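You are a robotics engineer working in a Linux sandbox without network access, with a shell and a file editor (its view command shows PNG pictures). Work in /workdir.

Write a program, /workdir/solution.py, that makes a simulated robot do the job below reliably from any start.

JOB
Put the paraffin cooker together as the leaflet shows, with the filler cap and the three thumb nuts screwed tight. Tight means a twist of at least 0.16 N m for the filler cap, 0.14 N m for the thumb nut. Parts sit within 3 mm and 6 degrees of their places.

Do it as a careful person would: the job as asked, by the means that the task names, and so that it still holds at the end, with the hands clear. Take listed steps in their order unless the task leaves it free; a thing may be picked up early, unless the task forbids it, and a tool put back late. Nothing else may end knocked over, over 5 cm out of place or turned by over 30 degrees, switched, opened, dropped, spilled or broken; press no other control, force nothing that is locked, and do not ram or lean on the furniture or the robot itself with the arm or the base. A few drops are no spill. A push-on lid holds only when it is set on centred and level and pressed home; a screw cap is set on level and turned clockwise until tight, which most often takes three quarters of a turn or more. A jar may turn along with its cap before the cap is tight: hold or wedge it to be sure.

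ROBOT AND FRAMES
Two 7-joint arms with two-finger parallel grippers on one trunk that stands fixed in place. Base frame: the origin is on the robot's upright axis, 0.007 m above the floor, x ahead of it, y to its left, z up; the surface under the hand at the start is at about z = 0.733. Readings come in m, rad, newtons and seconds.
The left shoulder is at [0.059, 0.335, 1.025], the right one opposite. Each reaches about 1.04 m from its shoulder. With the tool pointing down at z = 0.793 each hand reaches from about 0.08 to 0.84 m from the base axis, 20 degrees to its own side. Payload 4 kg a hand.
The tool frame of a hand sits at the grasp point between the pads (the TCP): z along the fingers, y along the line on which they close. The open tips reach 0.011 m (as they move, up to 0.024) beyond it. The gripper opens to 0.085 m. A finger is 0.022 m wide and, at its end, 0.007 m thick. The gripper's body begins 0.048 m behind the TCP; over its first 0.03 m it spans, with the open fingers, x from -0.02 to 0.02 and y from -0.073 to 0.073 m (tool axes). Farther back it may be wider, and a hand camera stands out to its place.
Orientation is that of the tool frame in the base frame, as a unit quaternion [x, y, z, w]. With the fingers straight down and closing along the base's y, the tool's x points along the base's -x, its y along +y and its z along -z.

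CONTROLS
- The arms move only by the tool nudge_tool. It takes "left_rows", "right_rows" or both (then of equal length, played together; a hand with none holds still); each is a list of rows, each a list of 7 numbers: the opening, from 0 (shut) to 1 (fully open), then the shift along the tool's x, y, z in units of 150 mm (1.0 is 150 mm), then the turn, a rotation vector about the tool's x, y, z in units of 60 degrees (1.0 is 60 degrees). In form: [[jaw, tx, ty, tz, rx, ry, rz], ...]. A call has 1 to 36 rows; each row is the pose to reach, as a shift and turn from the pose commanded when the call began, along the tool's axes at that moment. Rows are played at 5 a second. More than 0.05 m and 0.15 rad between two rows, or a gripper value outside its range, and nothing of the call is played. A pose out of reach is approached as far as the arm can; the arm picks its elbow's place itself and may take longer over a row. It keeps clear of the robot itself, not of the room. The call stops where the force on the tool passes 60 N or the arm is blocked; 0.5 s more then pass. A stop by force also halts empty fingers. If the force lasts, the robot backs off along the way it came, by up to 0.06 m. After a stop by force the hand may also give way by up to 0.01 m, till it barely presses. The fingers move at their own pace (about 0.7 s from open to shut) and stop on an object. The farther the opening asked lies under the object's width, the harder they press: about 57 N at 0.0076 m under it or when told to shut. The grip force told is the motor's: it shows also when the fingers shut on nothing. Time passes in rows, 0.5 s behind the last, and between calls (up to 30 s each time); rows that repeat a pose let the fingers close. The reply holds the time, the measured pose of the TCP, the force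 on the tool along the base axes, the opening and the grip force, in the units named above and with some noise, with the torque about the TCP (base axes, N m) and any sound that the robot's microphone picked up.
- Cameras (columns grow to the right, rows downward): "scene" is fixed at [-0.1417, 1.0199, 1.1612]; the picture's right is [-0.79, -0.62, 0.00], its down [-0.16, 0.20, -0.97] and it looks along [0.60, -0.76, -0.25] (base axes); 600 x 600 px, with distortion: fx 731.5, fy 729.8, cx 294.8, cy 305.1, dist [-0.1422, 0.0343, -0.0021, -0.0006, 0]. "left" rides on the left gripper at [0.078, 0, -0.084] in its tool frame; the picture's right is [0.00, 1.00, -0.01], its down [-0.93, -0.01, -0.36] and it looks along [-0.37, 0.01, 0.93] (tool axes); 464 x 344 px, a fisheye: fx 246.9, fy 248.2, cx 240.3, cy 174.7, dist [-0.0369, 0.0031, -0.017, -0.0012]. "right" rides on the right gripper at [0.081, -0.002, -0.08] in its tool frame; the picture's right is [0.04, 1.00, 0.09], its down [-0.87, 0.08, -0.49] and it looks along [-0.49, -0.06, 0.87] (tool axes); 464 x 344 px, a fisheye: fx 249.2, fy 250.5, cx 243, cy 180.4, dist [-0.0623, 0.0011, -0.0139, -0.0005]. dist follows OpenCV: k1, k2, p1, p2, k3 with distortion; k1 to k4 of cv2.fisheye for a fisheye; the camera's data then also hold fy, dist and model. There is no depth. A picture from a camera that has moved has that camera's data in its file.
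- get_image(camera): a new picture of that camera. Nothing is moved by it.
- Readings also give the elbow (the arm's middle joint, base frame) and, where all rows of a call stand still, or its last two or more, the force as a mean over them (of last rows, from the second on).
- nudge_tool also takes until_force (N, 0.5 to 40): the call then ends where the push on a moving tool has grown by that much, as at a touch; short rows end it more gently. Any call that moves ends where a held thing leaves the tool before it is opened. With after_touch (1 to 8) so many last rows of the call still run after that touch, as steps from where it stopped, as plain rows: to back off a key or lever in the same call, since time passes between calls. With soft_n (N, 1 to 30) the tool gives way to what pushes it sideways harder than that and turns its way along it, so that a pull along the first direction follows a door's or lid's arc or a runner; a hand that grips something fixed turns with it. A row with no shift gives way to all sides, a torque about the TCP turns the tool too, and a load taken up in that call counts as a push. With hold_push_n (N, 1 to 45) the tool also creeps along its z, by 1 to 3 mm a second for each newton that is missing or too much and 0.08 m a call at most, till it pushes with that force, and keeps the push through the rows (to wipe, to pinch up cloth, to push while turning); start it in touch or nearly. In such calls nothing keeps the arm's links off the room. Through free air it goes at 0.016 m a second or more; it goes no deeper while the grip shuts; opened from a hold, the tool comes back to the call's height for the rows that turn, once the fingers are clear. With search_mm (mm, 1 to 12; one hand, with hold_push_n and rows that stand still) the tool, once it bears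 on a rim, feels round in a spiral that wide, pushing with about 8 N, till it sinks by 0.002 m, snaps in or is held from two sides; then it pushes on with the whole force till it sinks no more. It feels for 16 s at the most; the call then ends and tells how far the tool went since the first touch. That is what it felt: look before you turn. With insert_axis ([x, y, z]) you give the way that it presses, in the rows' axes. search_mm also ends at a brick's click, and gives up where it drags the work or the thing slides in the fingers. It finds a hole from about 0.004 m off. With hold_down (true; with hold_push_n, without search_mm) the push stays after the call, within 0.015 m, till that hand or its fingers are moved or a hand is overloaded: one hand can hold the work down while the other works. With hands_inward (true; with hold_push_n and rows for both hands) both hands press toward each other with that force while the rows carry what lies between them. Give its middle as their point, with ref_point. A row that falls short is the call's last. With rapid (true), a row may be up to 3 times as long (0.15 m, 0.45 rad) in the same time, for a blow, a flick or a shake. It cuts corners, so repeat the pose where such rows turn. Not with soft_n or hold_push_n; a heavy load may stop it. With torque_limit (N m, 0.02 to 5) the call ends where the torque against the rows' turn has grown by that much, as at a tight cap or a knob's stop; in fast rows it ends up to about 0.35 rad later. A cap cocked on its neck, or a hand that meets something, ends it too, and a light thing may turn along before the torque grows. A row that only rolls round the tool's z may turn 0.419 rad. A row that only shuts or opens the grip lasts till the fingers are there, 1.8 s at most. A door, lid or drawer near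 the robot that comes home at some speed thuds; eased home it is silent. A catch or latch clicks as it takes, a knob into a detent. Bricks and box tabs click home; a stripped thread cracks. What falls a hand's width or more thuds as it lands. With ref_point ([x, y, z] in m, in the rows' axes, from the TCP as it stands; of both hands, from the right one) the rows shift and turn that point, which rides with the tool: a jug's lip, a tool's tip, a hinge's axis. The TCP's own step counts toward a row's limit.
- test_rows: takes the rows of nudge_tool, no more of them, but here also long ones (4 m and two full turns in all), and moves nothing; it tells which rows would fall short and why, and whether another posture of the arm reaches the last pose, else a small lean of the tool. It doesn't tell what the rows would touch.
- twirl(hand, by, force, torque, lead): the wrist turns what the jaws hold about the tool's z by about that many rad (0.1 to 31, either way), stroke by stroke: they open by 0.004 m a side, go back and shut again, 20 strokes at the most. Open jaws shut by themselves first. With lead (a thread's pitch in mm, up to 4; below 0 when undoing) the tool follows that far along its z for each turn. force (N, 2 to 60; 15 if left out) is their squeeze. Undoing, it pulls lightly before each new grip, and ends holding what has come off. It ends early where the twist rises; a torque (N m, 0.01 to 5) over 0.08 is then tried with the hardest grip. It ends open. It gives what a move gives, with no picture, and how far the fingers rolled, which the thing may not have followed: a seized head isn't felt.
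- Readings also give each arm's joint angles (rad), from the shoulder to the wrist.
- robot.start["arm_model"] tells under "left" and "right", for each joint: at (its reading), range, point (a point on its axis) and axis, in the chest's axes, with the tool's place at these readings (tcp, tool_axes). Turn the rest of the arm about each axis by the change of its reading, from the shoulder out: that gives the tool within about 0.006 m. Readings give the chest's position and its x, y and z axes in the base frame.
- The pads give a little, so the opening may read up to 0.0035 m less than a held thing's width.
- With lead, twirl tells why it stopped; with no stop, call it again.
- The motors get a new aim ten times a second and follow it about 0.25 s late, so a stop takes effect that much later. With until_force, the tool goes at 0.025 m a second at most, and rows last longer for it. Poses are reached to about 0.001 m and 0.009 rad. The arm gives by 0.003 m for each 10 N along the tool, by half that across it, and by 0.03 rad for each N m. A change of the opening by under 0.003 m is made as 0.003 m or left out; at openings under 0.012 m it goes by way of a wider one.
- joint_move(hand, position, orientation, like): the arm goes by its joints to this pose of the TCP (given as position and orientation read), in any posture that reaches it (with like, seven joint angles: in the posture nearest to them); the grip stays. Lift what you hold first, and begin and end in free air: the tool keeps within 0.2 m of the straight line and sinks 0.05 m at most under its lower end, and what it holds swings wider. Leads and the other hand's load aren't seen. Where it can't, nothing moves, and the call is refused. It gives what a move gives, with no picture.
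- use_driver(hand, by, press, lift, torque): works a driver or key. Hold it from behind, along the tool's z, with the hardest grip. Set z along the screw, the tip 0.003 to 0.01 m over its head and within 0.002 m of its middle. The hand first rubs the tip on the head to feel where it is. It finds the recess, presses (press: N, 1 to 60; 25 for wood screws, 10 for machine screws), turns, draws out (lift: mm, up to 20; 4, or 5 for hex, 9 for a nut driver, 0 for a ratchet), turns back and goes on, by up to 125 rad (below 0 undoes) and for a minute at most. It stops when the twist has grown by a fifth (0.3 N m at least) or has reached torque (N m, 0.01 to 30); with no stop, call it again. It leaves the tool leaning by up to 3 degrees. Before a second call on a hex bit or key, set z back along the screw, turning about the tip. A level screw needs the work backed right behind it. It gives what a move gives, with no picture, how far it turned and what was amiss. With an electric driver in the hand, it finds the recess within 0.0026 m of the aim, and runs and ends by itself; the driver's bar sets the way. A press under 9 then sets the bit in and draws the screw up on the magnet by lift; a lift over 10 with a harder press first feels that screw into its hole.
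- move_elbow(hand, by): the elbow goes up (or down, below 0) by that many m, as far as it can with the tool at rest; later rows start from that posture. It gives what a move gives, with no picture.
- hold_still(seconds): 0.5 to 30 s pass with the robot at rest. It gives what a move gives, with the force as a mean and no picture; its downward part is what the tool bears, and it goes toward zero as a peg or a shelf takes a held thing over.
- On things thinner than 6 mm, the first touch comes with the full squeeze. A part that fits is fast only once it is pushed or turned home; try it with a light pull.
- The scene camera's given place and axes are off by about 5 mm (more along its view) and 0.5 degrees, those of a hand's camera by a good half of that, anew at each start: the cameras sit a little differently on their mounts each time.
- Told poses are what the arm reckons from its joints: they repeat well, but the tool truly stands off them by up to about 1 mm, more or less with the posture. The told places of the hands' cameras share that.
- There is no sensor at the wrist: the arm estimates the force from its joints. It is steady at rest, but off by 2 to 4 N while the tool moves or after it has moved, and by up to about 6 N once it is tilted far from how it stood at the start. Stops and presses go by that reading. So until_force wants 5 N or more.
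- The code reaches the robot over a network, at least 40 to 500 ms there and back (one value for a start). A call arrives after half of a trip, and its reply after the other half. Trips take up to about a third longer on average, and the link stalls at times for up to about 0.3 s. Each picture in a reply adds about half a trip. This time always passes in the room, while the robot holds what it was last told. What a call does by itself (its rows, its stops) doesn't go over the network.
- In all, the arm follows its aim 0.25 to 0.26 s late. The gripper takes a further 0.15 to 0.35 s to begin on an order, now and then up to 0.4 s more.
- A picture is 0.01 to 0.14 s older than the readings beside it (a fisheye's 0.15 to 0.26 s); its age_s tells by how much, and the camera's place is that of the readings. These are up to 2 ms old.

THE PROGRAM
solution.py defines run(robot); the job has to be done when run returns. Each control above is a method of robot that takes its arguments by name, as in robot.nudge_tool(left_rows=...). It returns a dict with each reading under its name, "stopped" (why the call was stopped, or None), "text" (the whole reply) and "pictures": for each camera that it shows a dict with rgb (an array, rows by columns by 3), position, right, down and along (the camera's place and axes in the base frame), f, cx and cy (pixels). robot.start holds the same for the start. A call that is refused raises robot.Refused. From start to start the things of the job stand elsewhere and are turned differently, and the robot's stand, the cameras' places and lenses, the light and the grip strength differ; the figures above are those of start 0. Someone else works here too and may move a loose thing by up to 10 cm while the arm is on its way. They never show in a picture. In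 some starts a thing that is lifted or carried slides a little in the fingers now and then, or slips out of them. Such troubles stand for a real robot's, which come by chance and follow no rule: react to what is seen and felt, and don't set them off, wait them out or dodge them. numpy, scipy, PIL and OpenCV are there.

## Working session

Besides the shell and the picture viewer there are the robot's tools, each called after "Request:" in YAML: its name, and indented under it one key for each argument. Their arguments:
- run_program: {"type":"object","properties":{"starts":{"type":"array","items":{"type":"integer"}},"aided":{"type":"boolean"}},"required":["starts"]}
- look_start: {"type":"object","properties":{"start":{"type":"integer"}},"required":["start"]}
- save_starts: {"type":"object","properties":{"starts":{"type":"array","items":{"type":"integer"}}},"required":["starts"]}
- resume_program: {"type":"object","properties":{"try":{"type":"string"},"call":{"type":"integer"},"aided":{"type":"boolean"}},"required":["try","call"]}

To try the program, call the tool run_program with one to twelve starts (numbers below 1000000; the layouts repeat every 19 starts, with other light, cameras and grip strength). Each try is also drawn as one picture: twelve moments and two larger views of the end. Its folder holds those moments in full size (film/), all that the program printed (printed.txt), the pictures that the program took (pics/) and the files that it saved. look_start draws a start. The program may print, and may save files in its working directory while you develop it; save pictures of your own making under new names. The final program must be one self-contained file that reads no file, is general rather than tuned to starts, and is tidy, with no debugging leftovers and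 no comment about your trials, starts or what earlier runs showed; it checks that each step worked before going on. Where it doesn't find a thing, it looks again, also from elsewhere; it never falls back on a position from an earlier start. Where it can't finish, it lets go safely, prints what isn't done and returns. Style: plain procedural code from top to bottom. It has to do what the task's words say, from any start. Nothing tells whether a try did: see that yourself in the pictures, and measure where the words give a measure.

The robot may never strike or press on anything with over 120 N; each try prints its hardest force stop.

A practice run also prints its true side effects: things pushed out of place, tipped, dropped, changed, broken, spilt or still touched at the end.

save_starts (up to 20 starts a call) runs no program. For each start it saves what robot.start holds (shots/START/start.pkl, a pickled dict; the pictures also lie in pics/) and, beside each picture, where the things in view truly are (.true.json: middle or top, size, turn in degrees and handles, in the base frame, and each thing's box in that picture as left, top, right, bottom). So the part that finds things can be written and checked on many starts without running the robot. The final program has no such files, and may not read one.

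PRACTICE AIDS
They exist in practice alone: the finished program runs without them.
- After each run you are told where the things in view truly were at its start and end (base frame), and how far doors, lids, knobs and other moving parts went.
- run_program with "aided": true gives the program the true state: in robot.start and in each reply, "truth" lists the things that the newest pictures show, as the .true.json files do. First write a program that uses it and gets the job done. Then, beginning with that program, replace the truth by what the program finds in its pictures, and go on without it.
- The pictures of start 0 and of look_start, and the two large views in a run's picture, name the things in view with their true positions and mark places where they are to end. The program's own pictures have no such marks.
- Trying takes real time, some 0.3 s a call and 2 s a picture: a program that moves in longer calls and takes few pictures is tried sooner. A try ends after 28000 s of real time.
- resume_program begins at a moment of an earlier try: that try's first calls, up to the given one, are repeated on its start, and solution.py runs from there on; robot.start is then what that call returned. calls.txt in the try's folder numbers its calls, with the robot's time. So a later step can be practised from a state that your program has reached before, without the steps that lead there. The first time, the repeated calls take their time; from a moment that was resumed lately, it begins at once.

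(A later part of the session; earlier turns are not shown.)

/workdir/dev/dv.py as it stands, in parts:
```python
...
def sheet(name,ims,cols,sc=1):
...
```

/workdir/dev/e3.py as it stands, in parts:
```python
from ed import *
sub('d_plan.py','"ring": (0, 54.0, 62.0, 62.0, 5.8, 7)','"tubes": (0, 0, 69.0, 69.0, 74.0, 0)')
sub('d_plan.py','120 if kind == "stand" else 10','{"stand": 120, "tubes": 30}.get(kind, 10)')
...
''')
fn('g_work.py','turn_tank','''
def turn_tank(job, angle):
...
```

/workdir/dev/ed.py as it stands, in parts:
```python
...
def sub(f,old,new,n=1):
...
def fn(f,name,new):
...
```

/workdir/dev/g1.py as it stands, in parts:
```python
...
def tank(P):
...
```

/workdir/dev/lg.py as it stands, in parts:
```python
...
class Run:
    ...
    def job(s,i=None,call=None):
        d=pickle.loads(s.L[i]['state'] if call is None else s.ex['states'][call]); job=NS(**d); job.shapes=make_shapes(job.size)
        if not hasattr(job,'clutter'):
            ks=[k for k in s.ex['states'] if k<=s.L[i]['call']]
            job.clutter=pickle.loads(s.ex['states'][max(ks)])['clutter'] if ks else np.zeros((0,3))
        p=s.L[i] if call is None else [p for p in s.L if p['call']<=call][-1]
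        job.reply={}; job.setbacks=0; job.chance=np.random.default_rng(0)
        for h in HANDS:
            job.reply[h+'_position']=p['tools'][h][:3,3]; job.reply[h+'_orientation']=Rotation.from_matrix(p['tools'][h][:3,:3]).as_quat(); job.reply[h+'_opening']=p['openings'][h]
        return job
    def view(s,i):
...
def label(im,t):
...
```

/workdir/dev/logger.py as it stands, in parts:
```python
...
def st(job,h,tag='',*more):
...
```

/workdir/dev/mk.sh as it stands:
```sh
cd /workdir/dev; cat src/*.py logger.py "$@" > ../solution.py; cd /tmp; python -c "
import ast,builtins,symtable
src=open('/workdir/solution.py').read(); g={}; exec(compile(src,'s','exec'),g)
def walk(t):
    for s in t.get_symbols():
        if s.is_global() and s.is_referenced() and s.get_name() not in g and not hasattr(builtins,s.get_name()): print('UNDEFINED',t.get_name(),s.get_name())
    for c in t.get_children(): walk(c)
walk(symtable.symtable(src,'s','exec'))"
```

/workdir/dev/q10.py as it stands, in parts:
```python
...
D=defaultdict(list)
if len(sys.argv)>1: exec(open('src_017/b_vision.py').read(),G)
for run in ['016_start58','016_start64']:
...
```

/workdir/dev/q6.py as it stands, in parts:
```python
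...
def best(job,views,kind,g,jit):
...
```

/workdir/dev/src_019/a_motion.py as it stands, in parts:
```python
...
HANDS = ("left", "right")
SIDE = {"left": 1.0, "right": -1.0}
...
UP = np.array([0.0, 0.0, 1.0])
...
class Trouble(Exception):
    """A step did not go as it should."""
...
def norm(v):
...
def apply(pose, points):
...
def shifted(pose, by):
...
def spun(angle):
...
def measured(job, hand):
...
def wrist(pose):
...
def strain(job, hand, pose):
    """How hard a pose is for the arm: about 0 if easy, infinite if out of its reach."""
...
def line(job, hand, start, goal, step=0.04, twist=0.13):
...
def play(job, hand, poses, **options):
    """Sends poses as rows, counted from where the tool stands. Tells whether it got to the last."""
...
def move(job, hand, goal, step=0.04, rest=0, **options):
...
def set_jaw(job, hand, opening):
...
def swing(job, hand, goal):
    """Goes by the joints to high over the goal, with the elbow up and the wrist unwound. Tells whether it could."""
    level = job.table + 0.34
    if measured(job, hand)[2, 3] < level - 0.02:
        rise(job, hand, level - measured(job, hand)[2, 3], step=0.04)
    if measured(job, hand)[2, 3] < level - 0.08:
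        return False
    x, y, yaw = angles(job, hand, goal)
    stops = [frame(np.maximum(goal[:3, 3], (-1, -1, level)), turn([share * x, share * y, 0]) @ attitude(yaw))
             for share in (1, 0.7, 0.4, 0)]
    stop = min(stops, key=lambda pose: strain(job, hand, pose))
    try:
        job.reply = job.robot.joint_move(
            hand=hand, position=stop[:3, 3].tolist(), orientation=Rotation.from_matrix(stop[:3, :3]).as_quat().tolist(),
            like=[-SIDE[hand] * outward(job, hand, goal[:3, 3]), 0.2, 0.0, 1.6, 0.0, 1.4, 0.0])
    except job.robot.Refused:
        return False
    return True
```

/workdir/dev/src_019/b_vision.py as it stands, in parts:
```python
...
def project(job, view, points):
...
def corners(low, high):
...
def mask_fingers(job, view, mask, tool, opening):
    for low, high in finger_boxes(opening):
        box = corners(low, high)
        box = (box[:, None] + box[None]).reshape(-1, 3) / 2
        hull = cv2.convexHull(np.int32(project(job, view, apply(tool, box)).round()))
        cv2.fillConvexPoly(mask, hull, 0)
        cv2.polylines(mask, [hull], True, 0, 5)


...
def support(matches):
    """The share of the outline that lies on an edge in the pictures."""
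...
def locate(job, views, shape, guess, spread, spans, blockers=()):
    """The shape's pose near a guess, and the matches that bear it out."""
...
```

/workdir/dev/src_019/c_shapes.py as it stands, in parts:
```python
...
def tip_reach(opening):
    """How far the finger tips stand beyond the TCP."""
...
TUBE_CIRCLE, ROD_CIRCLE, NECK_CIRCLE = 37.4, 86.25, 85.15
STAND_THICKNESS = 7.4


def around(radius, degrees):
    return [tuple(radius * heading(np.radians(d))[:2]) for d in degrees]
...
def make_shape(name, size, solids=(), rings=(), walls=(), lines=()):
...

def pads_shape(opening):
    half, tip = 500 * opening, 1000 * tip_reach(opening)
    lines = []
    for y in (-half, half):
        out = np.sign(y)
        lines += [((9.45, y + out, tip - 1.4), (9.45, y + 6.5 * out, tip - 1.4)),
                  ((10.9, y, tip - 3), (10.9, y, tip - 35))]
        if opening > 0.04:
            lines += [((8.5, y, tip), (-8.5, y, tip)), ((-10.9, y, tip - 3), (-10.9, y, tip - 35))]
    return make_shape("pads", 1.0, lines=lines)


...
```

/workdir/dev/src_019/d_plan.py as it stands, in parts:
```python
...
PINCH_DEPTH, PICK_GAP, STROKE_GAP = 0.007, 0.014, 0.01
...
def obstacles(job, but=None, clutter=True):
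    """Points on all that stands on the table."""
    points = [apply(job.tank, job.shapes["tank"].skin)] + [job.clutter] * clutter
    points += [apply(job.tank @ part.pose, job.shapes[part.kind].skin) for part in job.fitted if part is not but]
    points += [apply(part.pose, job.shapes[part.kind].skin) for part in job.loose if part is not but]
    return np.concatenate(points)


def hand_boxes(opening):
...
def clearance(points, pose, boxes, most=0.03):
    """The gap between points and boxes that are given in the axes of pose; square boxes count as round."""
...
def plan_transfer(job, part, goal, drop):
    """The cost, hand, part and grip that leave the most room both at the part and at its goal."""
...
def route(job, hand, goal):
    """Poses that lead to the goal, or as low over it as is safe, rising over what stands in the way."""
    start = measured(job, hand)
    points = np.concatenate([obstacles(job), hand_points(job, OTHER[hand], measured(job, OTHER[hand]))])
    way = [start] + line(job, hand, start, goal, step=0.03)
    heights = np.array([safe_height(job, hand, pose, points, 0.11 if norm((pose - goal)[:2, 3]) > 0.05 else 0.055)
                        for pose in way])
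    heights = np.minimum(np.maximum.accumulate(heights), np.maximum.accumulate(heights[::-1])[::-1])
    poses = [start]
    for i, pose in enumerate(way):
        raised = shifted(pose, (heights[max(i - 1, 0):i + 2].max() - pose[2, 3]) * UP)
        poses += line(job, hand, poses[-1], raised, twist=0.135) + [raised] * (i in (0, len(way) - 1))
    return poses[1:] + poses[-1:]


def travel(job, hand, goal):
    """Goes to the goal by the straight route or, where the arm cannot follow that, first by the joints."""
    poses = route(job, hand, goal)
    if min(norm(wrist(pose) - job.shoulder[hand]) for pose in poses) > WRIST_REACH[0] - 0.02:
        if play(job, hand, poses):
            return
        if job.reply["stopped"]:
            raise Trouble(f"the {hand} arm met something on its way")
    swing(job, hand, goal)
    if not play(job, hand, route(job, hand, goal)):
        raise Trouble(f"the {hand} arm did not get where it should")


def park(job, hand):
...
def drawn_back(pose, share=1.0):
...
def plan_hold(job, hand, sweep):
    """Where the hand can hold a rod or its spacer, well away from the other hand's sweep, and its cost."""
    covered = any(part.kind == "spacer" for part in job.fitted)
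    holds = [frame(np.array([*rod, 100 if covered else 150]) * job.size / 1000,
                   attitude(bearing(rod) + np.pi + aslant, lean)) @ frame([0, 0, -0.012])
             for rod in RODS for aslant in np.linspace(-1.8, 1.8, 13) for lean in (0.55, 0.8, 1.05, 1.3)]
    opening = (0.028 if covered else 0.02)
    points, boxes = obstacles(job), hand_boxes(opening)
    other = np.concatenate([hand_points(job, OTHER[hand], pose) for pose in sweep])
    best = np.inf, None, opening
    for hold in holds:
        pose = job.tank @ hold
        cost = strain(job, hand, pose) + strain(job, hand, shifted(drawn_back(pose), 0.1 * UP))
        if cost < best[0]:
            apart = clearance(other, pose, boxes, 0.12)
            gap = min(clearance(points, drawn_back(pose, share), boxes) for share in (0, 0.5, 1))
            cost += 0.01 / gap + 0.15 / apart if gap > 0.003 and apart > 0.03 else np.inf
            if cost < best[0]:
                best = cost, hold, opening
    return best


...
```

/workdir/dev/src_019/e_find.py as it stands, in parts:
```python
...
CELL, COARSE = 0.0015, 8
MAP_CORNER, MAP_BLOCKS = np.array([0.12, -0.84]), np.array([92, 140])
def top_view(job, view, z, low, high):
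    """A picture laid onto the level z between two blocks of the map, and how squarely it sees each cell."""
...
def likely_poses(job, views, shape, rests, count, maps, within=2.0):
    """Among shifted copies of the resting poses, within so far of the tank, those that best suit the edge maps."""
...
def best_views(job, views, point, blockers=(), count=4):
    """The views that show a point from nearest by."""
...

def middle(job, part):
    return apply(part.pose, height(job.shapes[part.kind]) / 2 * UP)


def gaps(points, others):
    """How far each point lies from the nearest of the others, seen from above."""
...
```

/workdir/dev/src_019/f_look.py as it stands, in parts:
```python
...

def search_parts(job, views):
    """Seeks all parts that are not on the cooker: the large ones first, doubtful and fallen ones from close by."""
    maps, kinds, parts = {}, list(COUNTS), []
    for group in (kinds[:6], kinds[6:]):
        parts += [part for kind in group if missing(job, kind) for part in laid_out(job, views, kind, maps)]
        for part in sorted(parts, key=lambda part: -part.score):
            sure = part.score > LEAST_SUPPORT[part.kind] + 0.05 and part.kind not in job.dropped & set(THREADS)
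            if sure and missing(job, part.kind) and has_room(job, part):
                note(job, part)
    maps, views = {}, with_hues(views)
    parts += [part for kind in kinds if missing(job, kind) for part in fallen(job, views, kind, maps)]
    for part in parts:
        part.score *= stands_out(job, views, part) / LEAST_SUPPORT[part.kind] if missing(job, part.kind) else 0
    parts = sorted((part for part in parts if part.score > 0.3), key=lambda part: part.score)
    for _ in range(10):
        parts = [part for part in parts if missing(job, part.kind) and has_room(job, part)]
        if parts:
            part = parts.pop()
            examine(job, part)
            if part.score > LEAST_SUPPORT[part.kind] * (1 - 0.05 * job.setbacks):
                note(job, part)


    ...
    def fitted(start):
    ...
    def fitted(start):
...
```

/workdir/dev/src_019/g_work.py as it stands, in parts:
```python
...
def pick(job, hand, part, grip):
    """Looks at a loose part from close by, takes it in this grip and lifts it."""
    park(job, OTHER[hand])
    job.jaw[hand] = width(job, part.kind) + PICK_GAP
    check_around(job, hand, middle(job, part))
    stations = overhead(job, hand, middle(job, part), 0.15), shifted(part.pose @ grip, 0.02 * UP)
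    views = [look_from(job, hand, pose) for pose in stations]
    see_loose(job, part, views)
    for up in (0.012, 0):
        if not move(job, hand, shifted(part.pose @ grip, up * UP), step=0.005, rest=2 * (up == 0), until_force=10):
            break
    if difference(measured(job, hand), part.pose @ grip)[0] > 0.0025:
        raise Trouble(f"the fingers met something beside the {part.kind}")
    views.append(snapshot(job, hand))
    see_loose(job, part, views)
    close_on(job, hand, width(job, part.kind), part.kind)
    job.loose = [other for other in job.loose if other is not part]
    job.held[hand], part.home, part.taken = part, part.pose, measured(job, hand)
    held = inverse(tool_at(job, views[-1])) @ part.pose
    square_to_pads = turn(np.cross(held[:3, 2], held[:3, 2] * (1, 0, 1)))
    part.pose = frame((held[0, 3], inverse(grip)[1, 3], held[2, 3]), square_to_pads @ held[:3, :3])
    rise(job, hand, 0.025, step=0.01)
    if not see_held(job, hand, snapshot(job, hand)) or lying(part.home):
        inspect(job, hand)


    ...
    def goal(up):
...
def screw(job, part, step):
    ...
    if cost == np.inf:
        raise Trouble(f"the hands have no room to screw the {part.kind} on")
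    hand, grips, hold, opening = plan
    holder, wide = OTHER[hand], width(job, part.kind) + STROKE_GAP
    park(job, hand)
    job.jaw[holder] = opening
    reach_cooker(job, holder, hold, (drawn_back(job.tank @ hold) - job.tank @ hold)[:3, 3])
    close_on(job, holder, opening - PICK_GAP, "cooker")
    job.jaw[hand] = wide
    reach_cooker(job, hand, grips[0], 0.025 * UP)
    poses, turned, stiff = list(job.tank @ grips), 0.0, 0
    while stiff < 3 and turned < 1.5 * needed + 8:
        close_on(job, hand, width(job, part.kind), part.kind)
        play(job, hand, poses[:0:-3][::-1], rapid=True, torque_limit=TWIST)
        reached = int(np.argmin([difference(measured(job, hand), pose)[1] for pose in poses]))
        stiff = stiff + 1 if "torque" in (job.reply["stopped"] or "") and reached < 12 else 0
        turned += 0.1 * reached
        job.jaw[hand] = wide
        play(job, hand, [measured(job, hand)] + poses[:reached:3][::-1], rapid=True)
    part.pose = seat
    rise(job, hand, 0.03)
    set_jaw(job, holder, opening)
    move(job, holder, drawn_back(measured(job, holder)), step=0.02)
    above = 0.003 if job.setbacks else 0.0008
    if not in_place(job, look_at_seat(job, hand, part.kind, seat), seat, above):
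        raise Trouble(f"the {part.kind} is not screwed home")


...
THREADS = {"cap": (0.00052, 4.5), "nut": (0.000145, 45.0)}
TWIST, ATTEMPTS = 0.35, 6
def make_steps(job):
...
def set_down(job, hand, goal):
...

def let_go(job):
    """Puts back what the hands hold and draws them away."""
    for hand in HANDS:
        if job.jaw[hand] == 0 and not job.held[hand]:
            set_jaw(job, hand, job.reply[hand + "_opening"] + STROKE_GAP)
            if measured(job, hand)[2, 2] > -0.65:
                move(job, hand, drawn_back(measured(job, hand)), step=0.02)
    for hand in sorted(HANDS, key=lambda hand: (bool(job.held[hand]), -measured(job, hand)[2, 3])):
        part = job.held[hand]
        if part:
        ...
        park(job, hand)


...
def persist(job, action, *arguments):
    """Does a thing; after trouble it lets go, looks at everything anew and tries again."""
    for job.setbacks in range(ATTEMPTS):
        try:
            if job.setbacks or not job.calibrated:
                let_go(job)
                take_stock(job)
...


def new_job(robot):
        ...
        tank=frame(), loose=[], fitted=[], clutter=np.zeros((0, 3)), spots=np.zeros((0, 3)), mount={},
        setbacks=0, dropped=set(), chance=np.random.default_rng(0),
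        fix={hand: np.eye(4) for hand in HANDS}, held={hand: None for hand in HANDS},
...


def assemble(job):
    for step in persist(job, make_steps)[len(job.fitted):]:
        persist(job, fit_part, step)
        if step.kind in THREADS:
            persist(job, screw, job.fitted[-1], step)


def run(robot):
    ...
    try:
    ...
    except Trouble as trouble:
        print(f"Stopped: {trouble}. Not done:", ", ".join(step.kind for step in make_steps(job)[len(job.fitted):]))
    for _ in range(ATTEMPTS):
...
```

```bash
cd /workdir/dev; cat t_full.py; cat > e1.py <<'E'
from ed import *
sub('a_motion.py','''    except job.robot.Refused:
        return False
    return True
''','''    except job.robot.Refused:
        return False
    return True


def loosen(job, hand):
    """Gets an arm off its joints' ends where it stands: the wrist unwinds a little and the elbow goes up."""
    roll = job.reply[hand + "_joint angles"][6]
    move(job, hand, measured(job, hand) @ spun(SIDE[hand] * (np.clip(roll, -2.7, 2.7) - roll)))
    job.reply = job.robot.move_elbow(hand=hand, by=0.1)
''')
sub('d_plan.py','''    """Poses that lead to the goal, or as low over it as is safe, rising over what stands in the way."""
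''','''    """Poses that lead to the goal, or as low over it as is safe: round the shoulder and over what is in the way."""
''')
sub('d_plan.py','''    way = [start] + line(job, hand, start, goal, step=0.03)
''','''    way = [start] + line(job, hand, start, goal, step=0.028)
    spans = [complex(*(wrist(pose) - job.shoulder[hand])[:2]) for pose in way]
    arc = np.exp(np.linspace(np.log(spans[0]), np.log(spans[-1]), len(way)))
    way = [shifted(pose, (by.real, by.imag, 0)) for pose, by in zip(way, arc - spans)]
''')
fn('d_plan.py','travel','''def travel(job, hand, goal):
    """Follows the route to the goal. Where the arm cannot, it takes another posture and goes on from there."""
    for _ in range(4):
        if play(job, hand, route(job, hand, goal)):
            return
        if job.reply["stopped"]:
            raise Trouble(f"the {hand} arm met something on its way")
        if not swing(job, hand, goal):
            loosen(job, hand)
    raise Trouble(f"the {hand} arm did not get where it should")
''')
sub('d_plan.py','''[job.clutter] * clutter''','''[job.clutter, *job.bumps] * clutter''')
sub('d_plan.py','''        cost = strain(job, hand, pose) + strain(job, hand, shifted(drawn_back(pose), 0.1 * UP))
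''','''        cost = strain(job, hand, pose) + strain(job, hand, shifted(drawn_back(pose), 0.1 * UP))
        cost += job.setbacks * job.chance.random()
''')
sub('c_shapes.py','''STAND_THICKNESS = 7.4
''','''STAND_THICKNESS = 7.4
# The peg strip and the wick rack: half their length and width, their height and that of their pegs.
HOLDERS = ((124.3, 23.6, 11.0, 33.0), (120.0, 24.2, 24.0, 0.0))
''')
sub('c_shapes.py','''def pads_shape(opening):''','''def holder_shape(size, x, y, top, pegs):
    rim = [(x, y, top), (-x, y, top), (-x, -y, top), (x, -y, top)]
    shape = make_shape("holder", size, [(at, 0, 2, 0, 0, pegs) for at in np.linspace(-100.8, 100.8, 6)],
                       lines=list(zip(rim, rim[1:] + rim[:1])))
    board = corners((-x, -y, top - 3), (x, y, top - 3), (40, 8, 1))
    shape.skin = np.concatenate([shape.skin, board * size / 1000])
    return shape


def pads_shape(opening):''')
fn('b_vision.py','corners','''def corners(low, high, counts=(2, 2, 2)):
    return np.array(np.meshgrid(*map(np.linspace, low, high, counts))).reshape(3, -1).T
''')
sub('b_vision.py','''        box = corners(low, high)
        box = (box[:, None] + box[None]).reshape(-1, 3) / 2
        hull = cv2.convexHull(np.int32(project(job, view, apply(tool, box)).round()))
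''','''        hull = cv2.convexHull(np.int32(project(job, view, apply(tool, corners(low, high, (3, 3, 3)))).round()))
''')
sub('e_find.py','''def middle(job, part):''','''def find_holders(job, views):
    """Points on the peg strip and the wick rack, which are too low to show as clutter."""
    points, maps = [np.zeros((0, 3))], {}
    rests = [shifted(spun(angle), job.table * UP) for angle in np.radians(range(0, 180, 2))]
    for sizes in HOLDERS:
        shape = holder_shape(job.size, *sizes)
        tries = [locate(job, best_views(job, views, guess[:3, 3], count=8), shape, guess,
                        (0.004, 0.004, 0.0005, 0, 0, 0.02), (4, 3, 2))
                 for guess in likely_poses(job, views, shape, rests, 5, maps)]
        for pose, matches in sorted(tries, key=lambda result: support(result[1]))[-1:]:
            if support(matches) > 0.3:
                points.append(apply(pose, shape.skin))
    return np.concatenate(points)


def middle(job, part):''')
sub('f_look.py','''        search_parts(job, views)
''','''        search_parts(job, views)
        job.clutter = np.concatenate([job.clutter, find_holders(job, views)])
''')
sub('g_work.py','''        raise Trouble(f"the fingers met something beside the {part.kind}")
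''','''        tips = [(0, side * (job.jaw[hand] / 2 + 0.004), tip_reach(job.jaw[hand])) for side in (-1, 1)]
        job.bumps.append(apply(measured(job, hand), tips))
        raise Trouble(f"the fingers met something beside the {part.kind}")
''')
sub('g_work.py','''        job.jaw[hand] = wide
        play(job, hand, [measured(job, hand)] + poses[:reached:3][::-1], rapid=True)
''','''        set_jaw(job, hand, wide)
        play(job, hand, poses[:max(reached, 1):3][::-1], rapid=True)
''')
sub('g_work.py','''    above = 0.003 if job.setbacks else 0.0008
''','''    let_go(job)
    above = 0.003 if job.setbacks else 0.0008
''')
fn('g_work.py','let_go','''def withdraw(job, hand):
    part = job.held[hand]
    if part:
        set_down(job, hand, shifted(part.taken, (part.home - part.taken @ part.pose)[:3, 3]))
    park(job, hand)


def let_go(job):
    """Puts back what the hands hold and draws them away, the upper one first unless the other is in its way."""
    for hand in HANDS:
        if job.jaw[hand] == 0 and not job.held[hand]:
            set_jaw(job, hand, job.reply[hand + "_opening"] + STROKE_GAP)
            if measured(job, hand)[2, 2] > -0.65:
                move(job, hand, drawn_back(measured(job, hand)), step=0.02)
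    first, second = sorted(HANDS, key=lambda hand: (bool(job.held[hand]), -measured(job, hand)[2, 3]))
    try:
        withdraw(job, first)
    finally:
        withdraw(job, second)
''')
sub('g_work.py','''    for job.setbacks in range(ATTEMPTS):
        try:
            if''','''    job.bumps = []
    for job.setbacks in range(ATTEMPTS):
        try:
            if''')
sub('g_work.py','''setbacks=0, dropped=set(),''','''done=0, setbacks=0, bumps=[], dropped=set(),''')
sub('g_work.py','''    for step in persist(job, make_steps)[len(job.fitted):]:
        persist(job, fit_part, step)
        if step.kind in THREADS:
            persist(job, screw, job.fitted[-1], step)
''','''    for step in persist(job, make_steps):
        persist(job, fit_part, step)
        if step.kind in THREADS:
            persist(job, screw, job.fitted[-1], step)
        job.done += 1
''')
sub('g_work.py','''step.kind for step in make_steps(job)[len(job.fitted):]))''','''step.kind for step in make_steps(job)[job.done:]))''')
E
python e1.py && sed -i "s/job.reply={}; job.setbacks=0;/job.reply={}; job.bumps=getattr(job,'bumps',[]); job.setbacks=0;/" lg.py && sh mk.sh t_full.py; cat > q15.py <<'E'
from lg import *
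import time,glob,os
for run in sys.argv[1:]:
    try:
        R=Run(run); job=R.job(44); views=[R.view(i) for i in range(42)]
    except Exception as e: continue
    maps={}; out=[]
    rests = [shifted(spun(angle), job.table * UP) for angle in np.radians(range(0, 180, 2))]
    cs=[]
    for sizes in HOLDERS:
        shape = holder_shape(job.size, *sizes)
        tries = [locate(job, best_views(job, views, guess[:3, 3], count=8), shape, guess,(0.004, 0.004, 0.0005, 0, 0, 0.02), (4, 3, 2)) for guess in likely_poses(job, views, shape, rests, 5, maps)]
        out.append([round(support(m),2) for p,m in tries][:3]); cs.append(max(tries,key=lambda r:support(r[1]))[0][:3,3])
    print(run[-9:],*out,round(norm(cs[0]-cs[1]),2),flush=True)
E
(OMP_NUM_THREADS=1 python q15.py $(ls ../runs | grep ^020) > /tmp/a.txt &  OMP_NUM_THREADS=1 python q15.py $(ls ../runs | grep ^018) > /tmp/b.txt; wait; cat /tmp/a.txt /tmp/b.txt)
```

```text
_wrap('run')(_guard)
_start100 [0.67, 0.3, 0.17] [0.72, 0.56, 0.55] 0.56
_start101 [0.61, 0.14, 0.22] [0.74, 0.22, 0.26] 0.56
_start102 [0.67, 0.41, 0.66] [0.65, 0.49, 0.16] 0.55
_start103 [0.47, 0.22, 0.13] [0.59, 0.2, 0.11] 0.55
_start104 [0.66, 0.18, 0.54] [0.33, 0.31, 0.07] 0.02
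_start106 [0.36, 0.26, 0.29] [0.52, 0.22, 0.18] 0.52
_start110 [0.74, 0.32, 0.41] [0.7, 0.56, 0.39] 0.56
_start113 [0.73, 0.29, 0.55] [0.72, 0.42, 0.57] 0.48
0_start95 [0.45, 0.11, 0.7] [0.41, 0.17, 0.15] 1.19
0_start96 [0.62, 0.24, 0.22] [0.61, 0.15, 0.3] 0.51
0_start97 [0.67, 0.2, 0.21] [0.64, 0.21, 0.5] 0.51
0_start99 [0.47, 0.32, 0.46] [0.58, 0.31, 0.25] 0.6
8_start77 [0.58, 0.21, 0.16] [0.59, 0.1, 0.1] 0.51
8_start79 [0.71, 0.25, 0.48] [0.6, 0.48, 0.48] 0.57
8_start83 [0.53, 0.39, 0.59] [0.64, 0.49, 0.24] 0.29
8_start85 [0.68, 0.55, 0.21] [0.3, 0.36, 0.23] 0.54
```

```bash
cd /workdir/dev; cat > e2.py <<'E'
from ed import *
fn('e_find.py','find_holders','''def find_holders(job, views):
    """Points on the peg strip and on the wick rack, which are too low to show as clutter."""
    points, maps = [], {}
    rests = [shifted(spun(angle), job.table * UP) for angle in np.radians(range(180))]
    for sizes in HOLDERS:
        shape = holder_shape(job.size, *sizes)
        for guess in likely_poses(job, views, shape, rests, 1, maps):
            pose, matches = locate(job, best_views(job, views, guess[:3, 3], count=8), shape, guess,
                                   (0.004, 0.004, 0.0005, 0, 0, 0.02), (4, 3, 2))
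            if support(matches) > 0.25:
                points.append(apply(pose, shape.skin))
    return points
''')
sub('f_look.py','[job.clutter, find_holders(job, views)]','[job.clutter, *find_holders(job, views)]')
E
python e2.py; cat > q15.py <<'E'
from lg import *
ims=[]
for run in sys.argv[1:]:
    R=Run(run); job=R.job(44); views=[R.view(i) for i in range(42)]
    acc=np.zeros((*(MAP_BLOCKS*COARSE),3),'f4'); best=np.zeros(MAP_BLOCKS*COARSE,'f4')
    for v in views[:36]:
        im,w=top_view(job,v,job.table+0.018,np.array([0,0]),MAP_BLOCKS); m=w>best; acc[m]=im[m]; best[m]=w[m]
    for k,pts in enumerate(find_holders(job,views)):
        c=((pts[:,:2]-MAP_CORNER)/CELL).round().astype(int); c=np.clip(c,0,np.array(acc.shape[:2])-1); acc[c[:,0],c[:,1]]=(255,0,0) if k==0 else (0,0,255)
    c=int((job.tank[1,3]-MAP_CORNER[1])/CELL)
    ims.append(label(cv2.resize(np.uint8(acc[70:540,c-340:c+340][::-1,::-1]),None,fx=0.68,fy=0.68,interpolation=cv2.INTER_AREA),run))
sheet('a',ims,3)
E
OMP_NUM_THREADS=1 python q15.py 020_start104 018_start85 018_start83 020_start95 020_start106 020_start103
```

```text
(no output)
```

View /workdir/v/a.png

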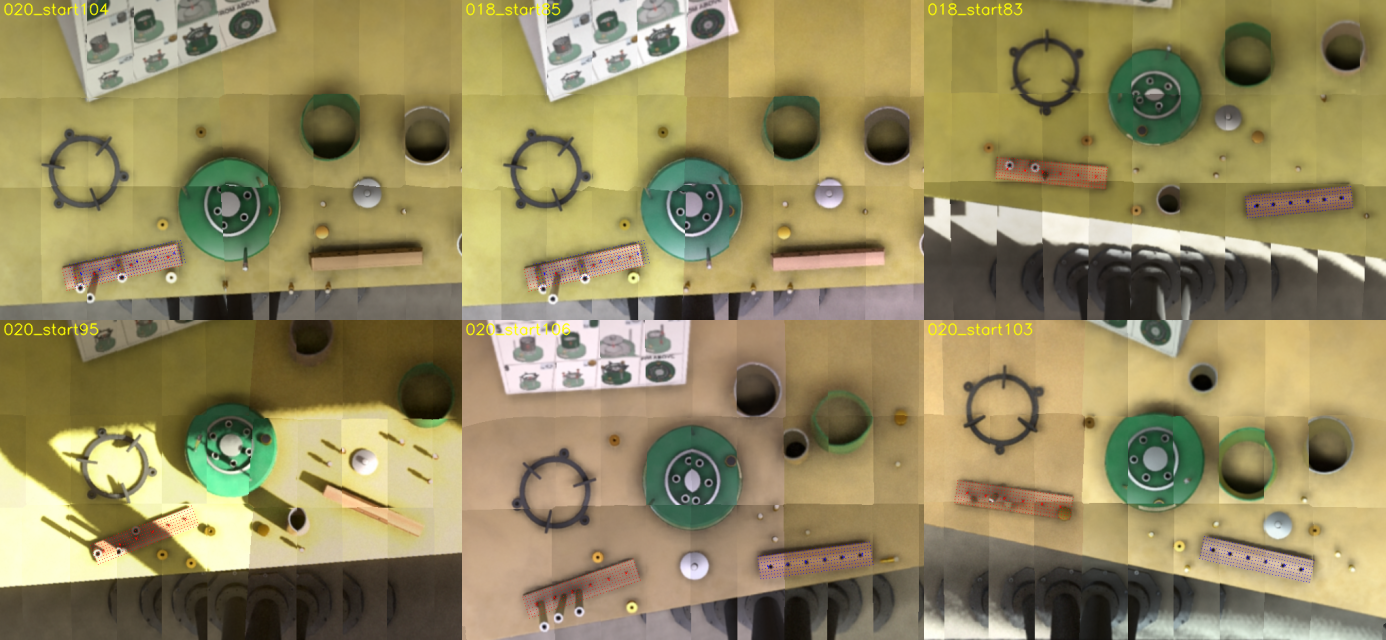

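```bash
cd /workdir/dev; cat > e2.py <<'E'
from ed import *
sub('c_shapes.py','''# The peg strip and the wick rack: half their length and width, their height and that of their pegs.
HOLDERS = ((124.3, 23.6, 11.0, 33.0), (120.0, 24.2, 24.0, 0.0))
''','''# The peg strip, and the wick rack flat or on its side: half the length and width, the height, and that of the pegs.
HOLDERS = ([(124.3, 23.6, 11.0, 33.0)], [(120.0, 24.2, 24.0, 0.0), (120.0, 12.0, 48.4, 0.0)])
''')
fn('e_find.py','find_holders','''def find_holders(job, views):
    """Points on the peg strip and on the wick rack, which are too low and plain to show as clutter."""
    points, maps = [], {}
    rests = [shifted(spun(angle), job.table * UP) for angle in np.radians(range(180))]
    for ways in HOLDERS:
        found = [(0.3, np.zeros((0, 3)))]
        for shape in (holder_shape(job.size, *way) for way in ways):
            for guess in likely_poses(job, views, shape, rests, 1, maps):
                pose, matches = locate(job, best_views(job, views, guess[:3, 3], count=8), shape, guess,
                                       (0.004, 0.004, 0.0005, 0, 0, 0.02), (4, 3, 2))
                if all(gaps(pose[None, :3, 3], other) > 0.01 for other in points):
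                    found.append((support(matches), apply(pose, shape.skin)))
        points.append(max(found, key=lambda result: result[0])[1])
    return points
''')
E
python e2.py; sh mk.sh t_full.py; OMP_NUM_THREADS=1 python - <<'E'
from lg import *
import time
print(gaps(np.zeros((1,3)),np.zeros((0,3))))
for run in ('020_start104','020_start95','020_start101'):
    R=Run(run); job=R.job(44); views=[R.view(i) for i in range(42)]; t=time.time()
    H=find_holders(job,views); print(run,[(p.mean(0)-job.table*UP).round(3) for p in H],round(time.time()-t))
    if run!='020_start95':
        c={'020_start104':551,'020_start101':1003}[run]; c=max(k for k in R.ex['states'] if k<=c)
        job=R.job(call=c); job.clutter=np.concatenate([job.clutter,*H]); st=make_steps(job)[len(job.fitted)]
        for p in job.loose:
            pl=plan_transfer(job,p,job.tank@st.seat,st.drop); print(p.kind,p.pose[:3,3].round(3),pl[:2], len(pl)>1 and round(clearance(H[0],p.pose@pl[3],hand_boxes(0.037)),4))
E
```

```text
[inf]
020_start104 [array([0.339, 0.224, 0.012]), array([ 0.362, -0.315,  0.037])] 64
nut [0.433 0.133 0.733] (np.float64(2.1033335480457365), 'right') 0.0156
nut [0.638 0.049 0.733] (np.float64(1.2609835126349829), 'left') 0.03
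nut [0.316 0.114 0.732] (np.float64(1.6994524338291284), 'right') 0.01
020_start95 [array([0.455, 0.237, 0.011]), array([ 0.509, -0.266,  0.032])] 41
020_start101 [array([0.541, 0.287, 0.012]), array([ 0.426, -0.266,  0.017])] 41
nut [0.608 0.257 0.741] (np.float64(2.336955851724214), 'left') 0.023
nut [0.615 0.376 0.741] (np.float64(2.849649372928721), 'left') 0.0109
```

```bash
cd /workdir/dev; python - <<'E'
from ed import *
sub('e_find.py','np.radians(range(180))','np.radians(range(0, 180, 2))')
E
sh mk.sh t_full.py; rm -rf src_021; cp -r src src_021; rm -rf ../runs/00* ../runs/01[0-5]*; df -h /workdir | tail -1
```

```text
/dev/vda        252G  7.4G   74G  10% /
```

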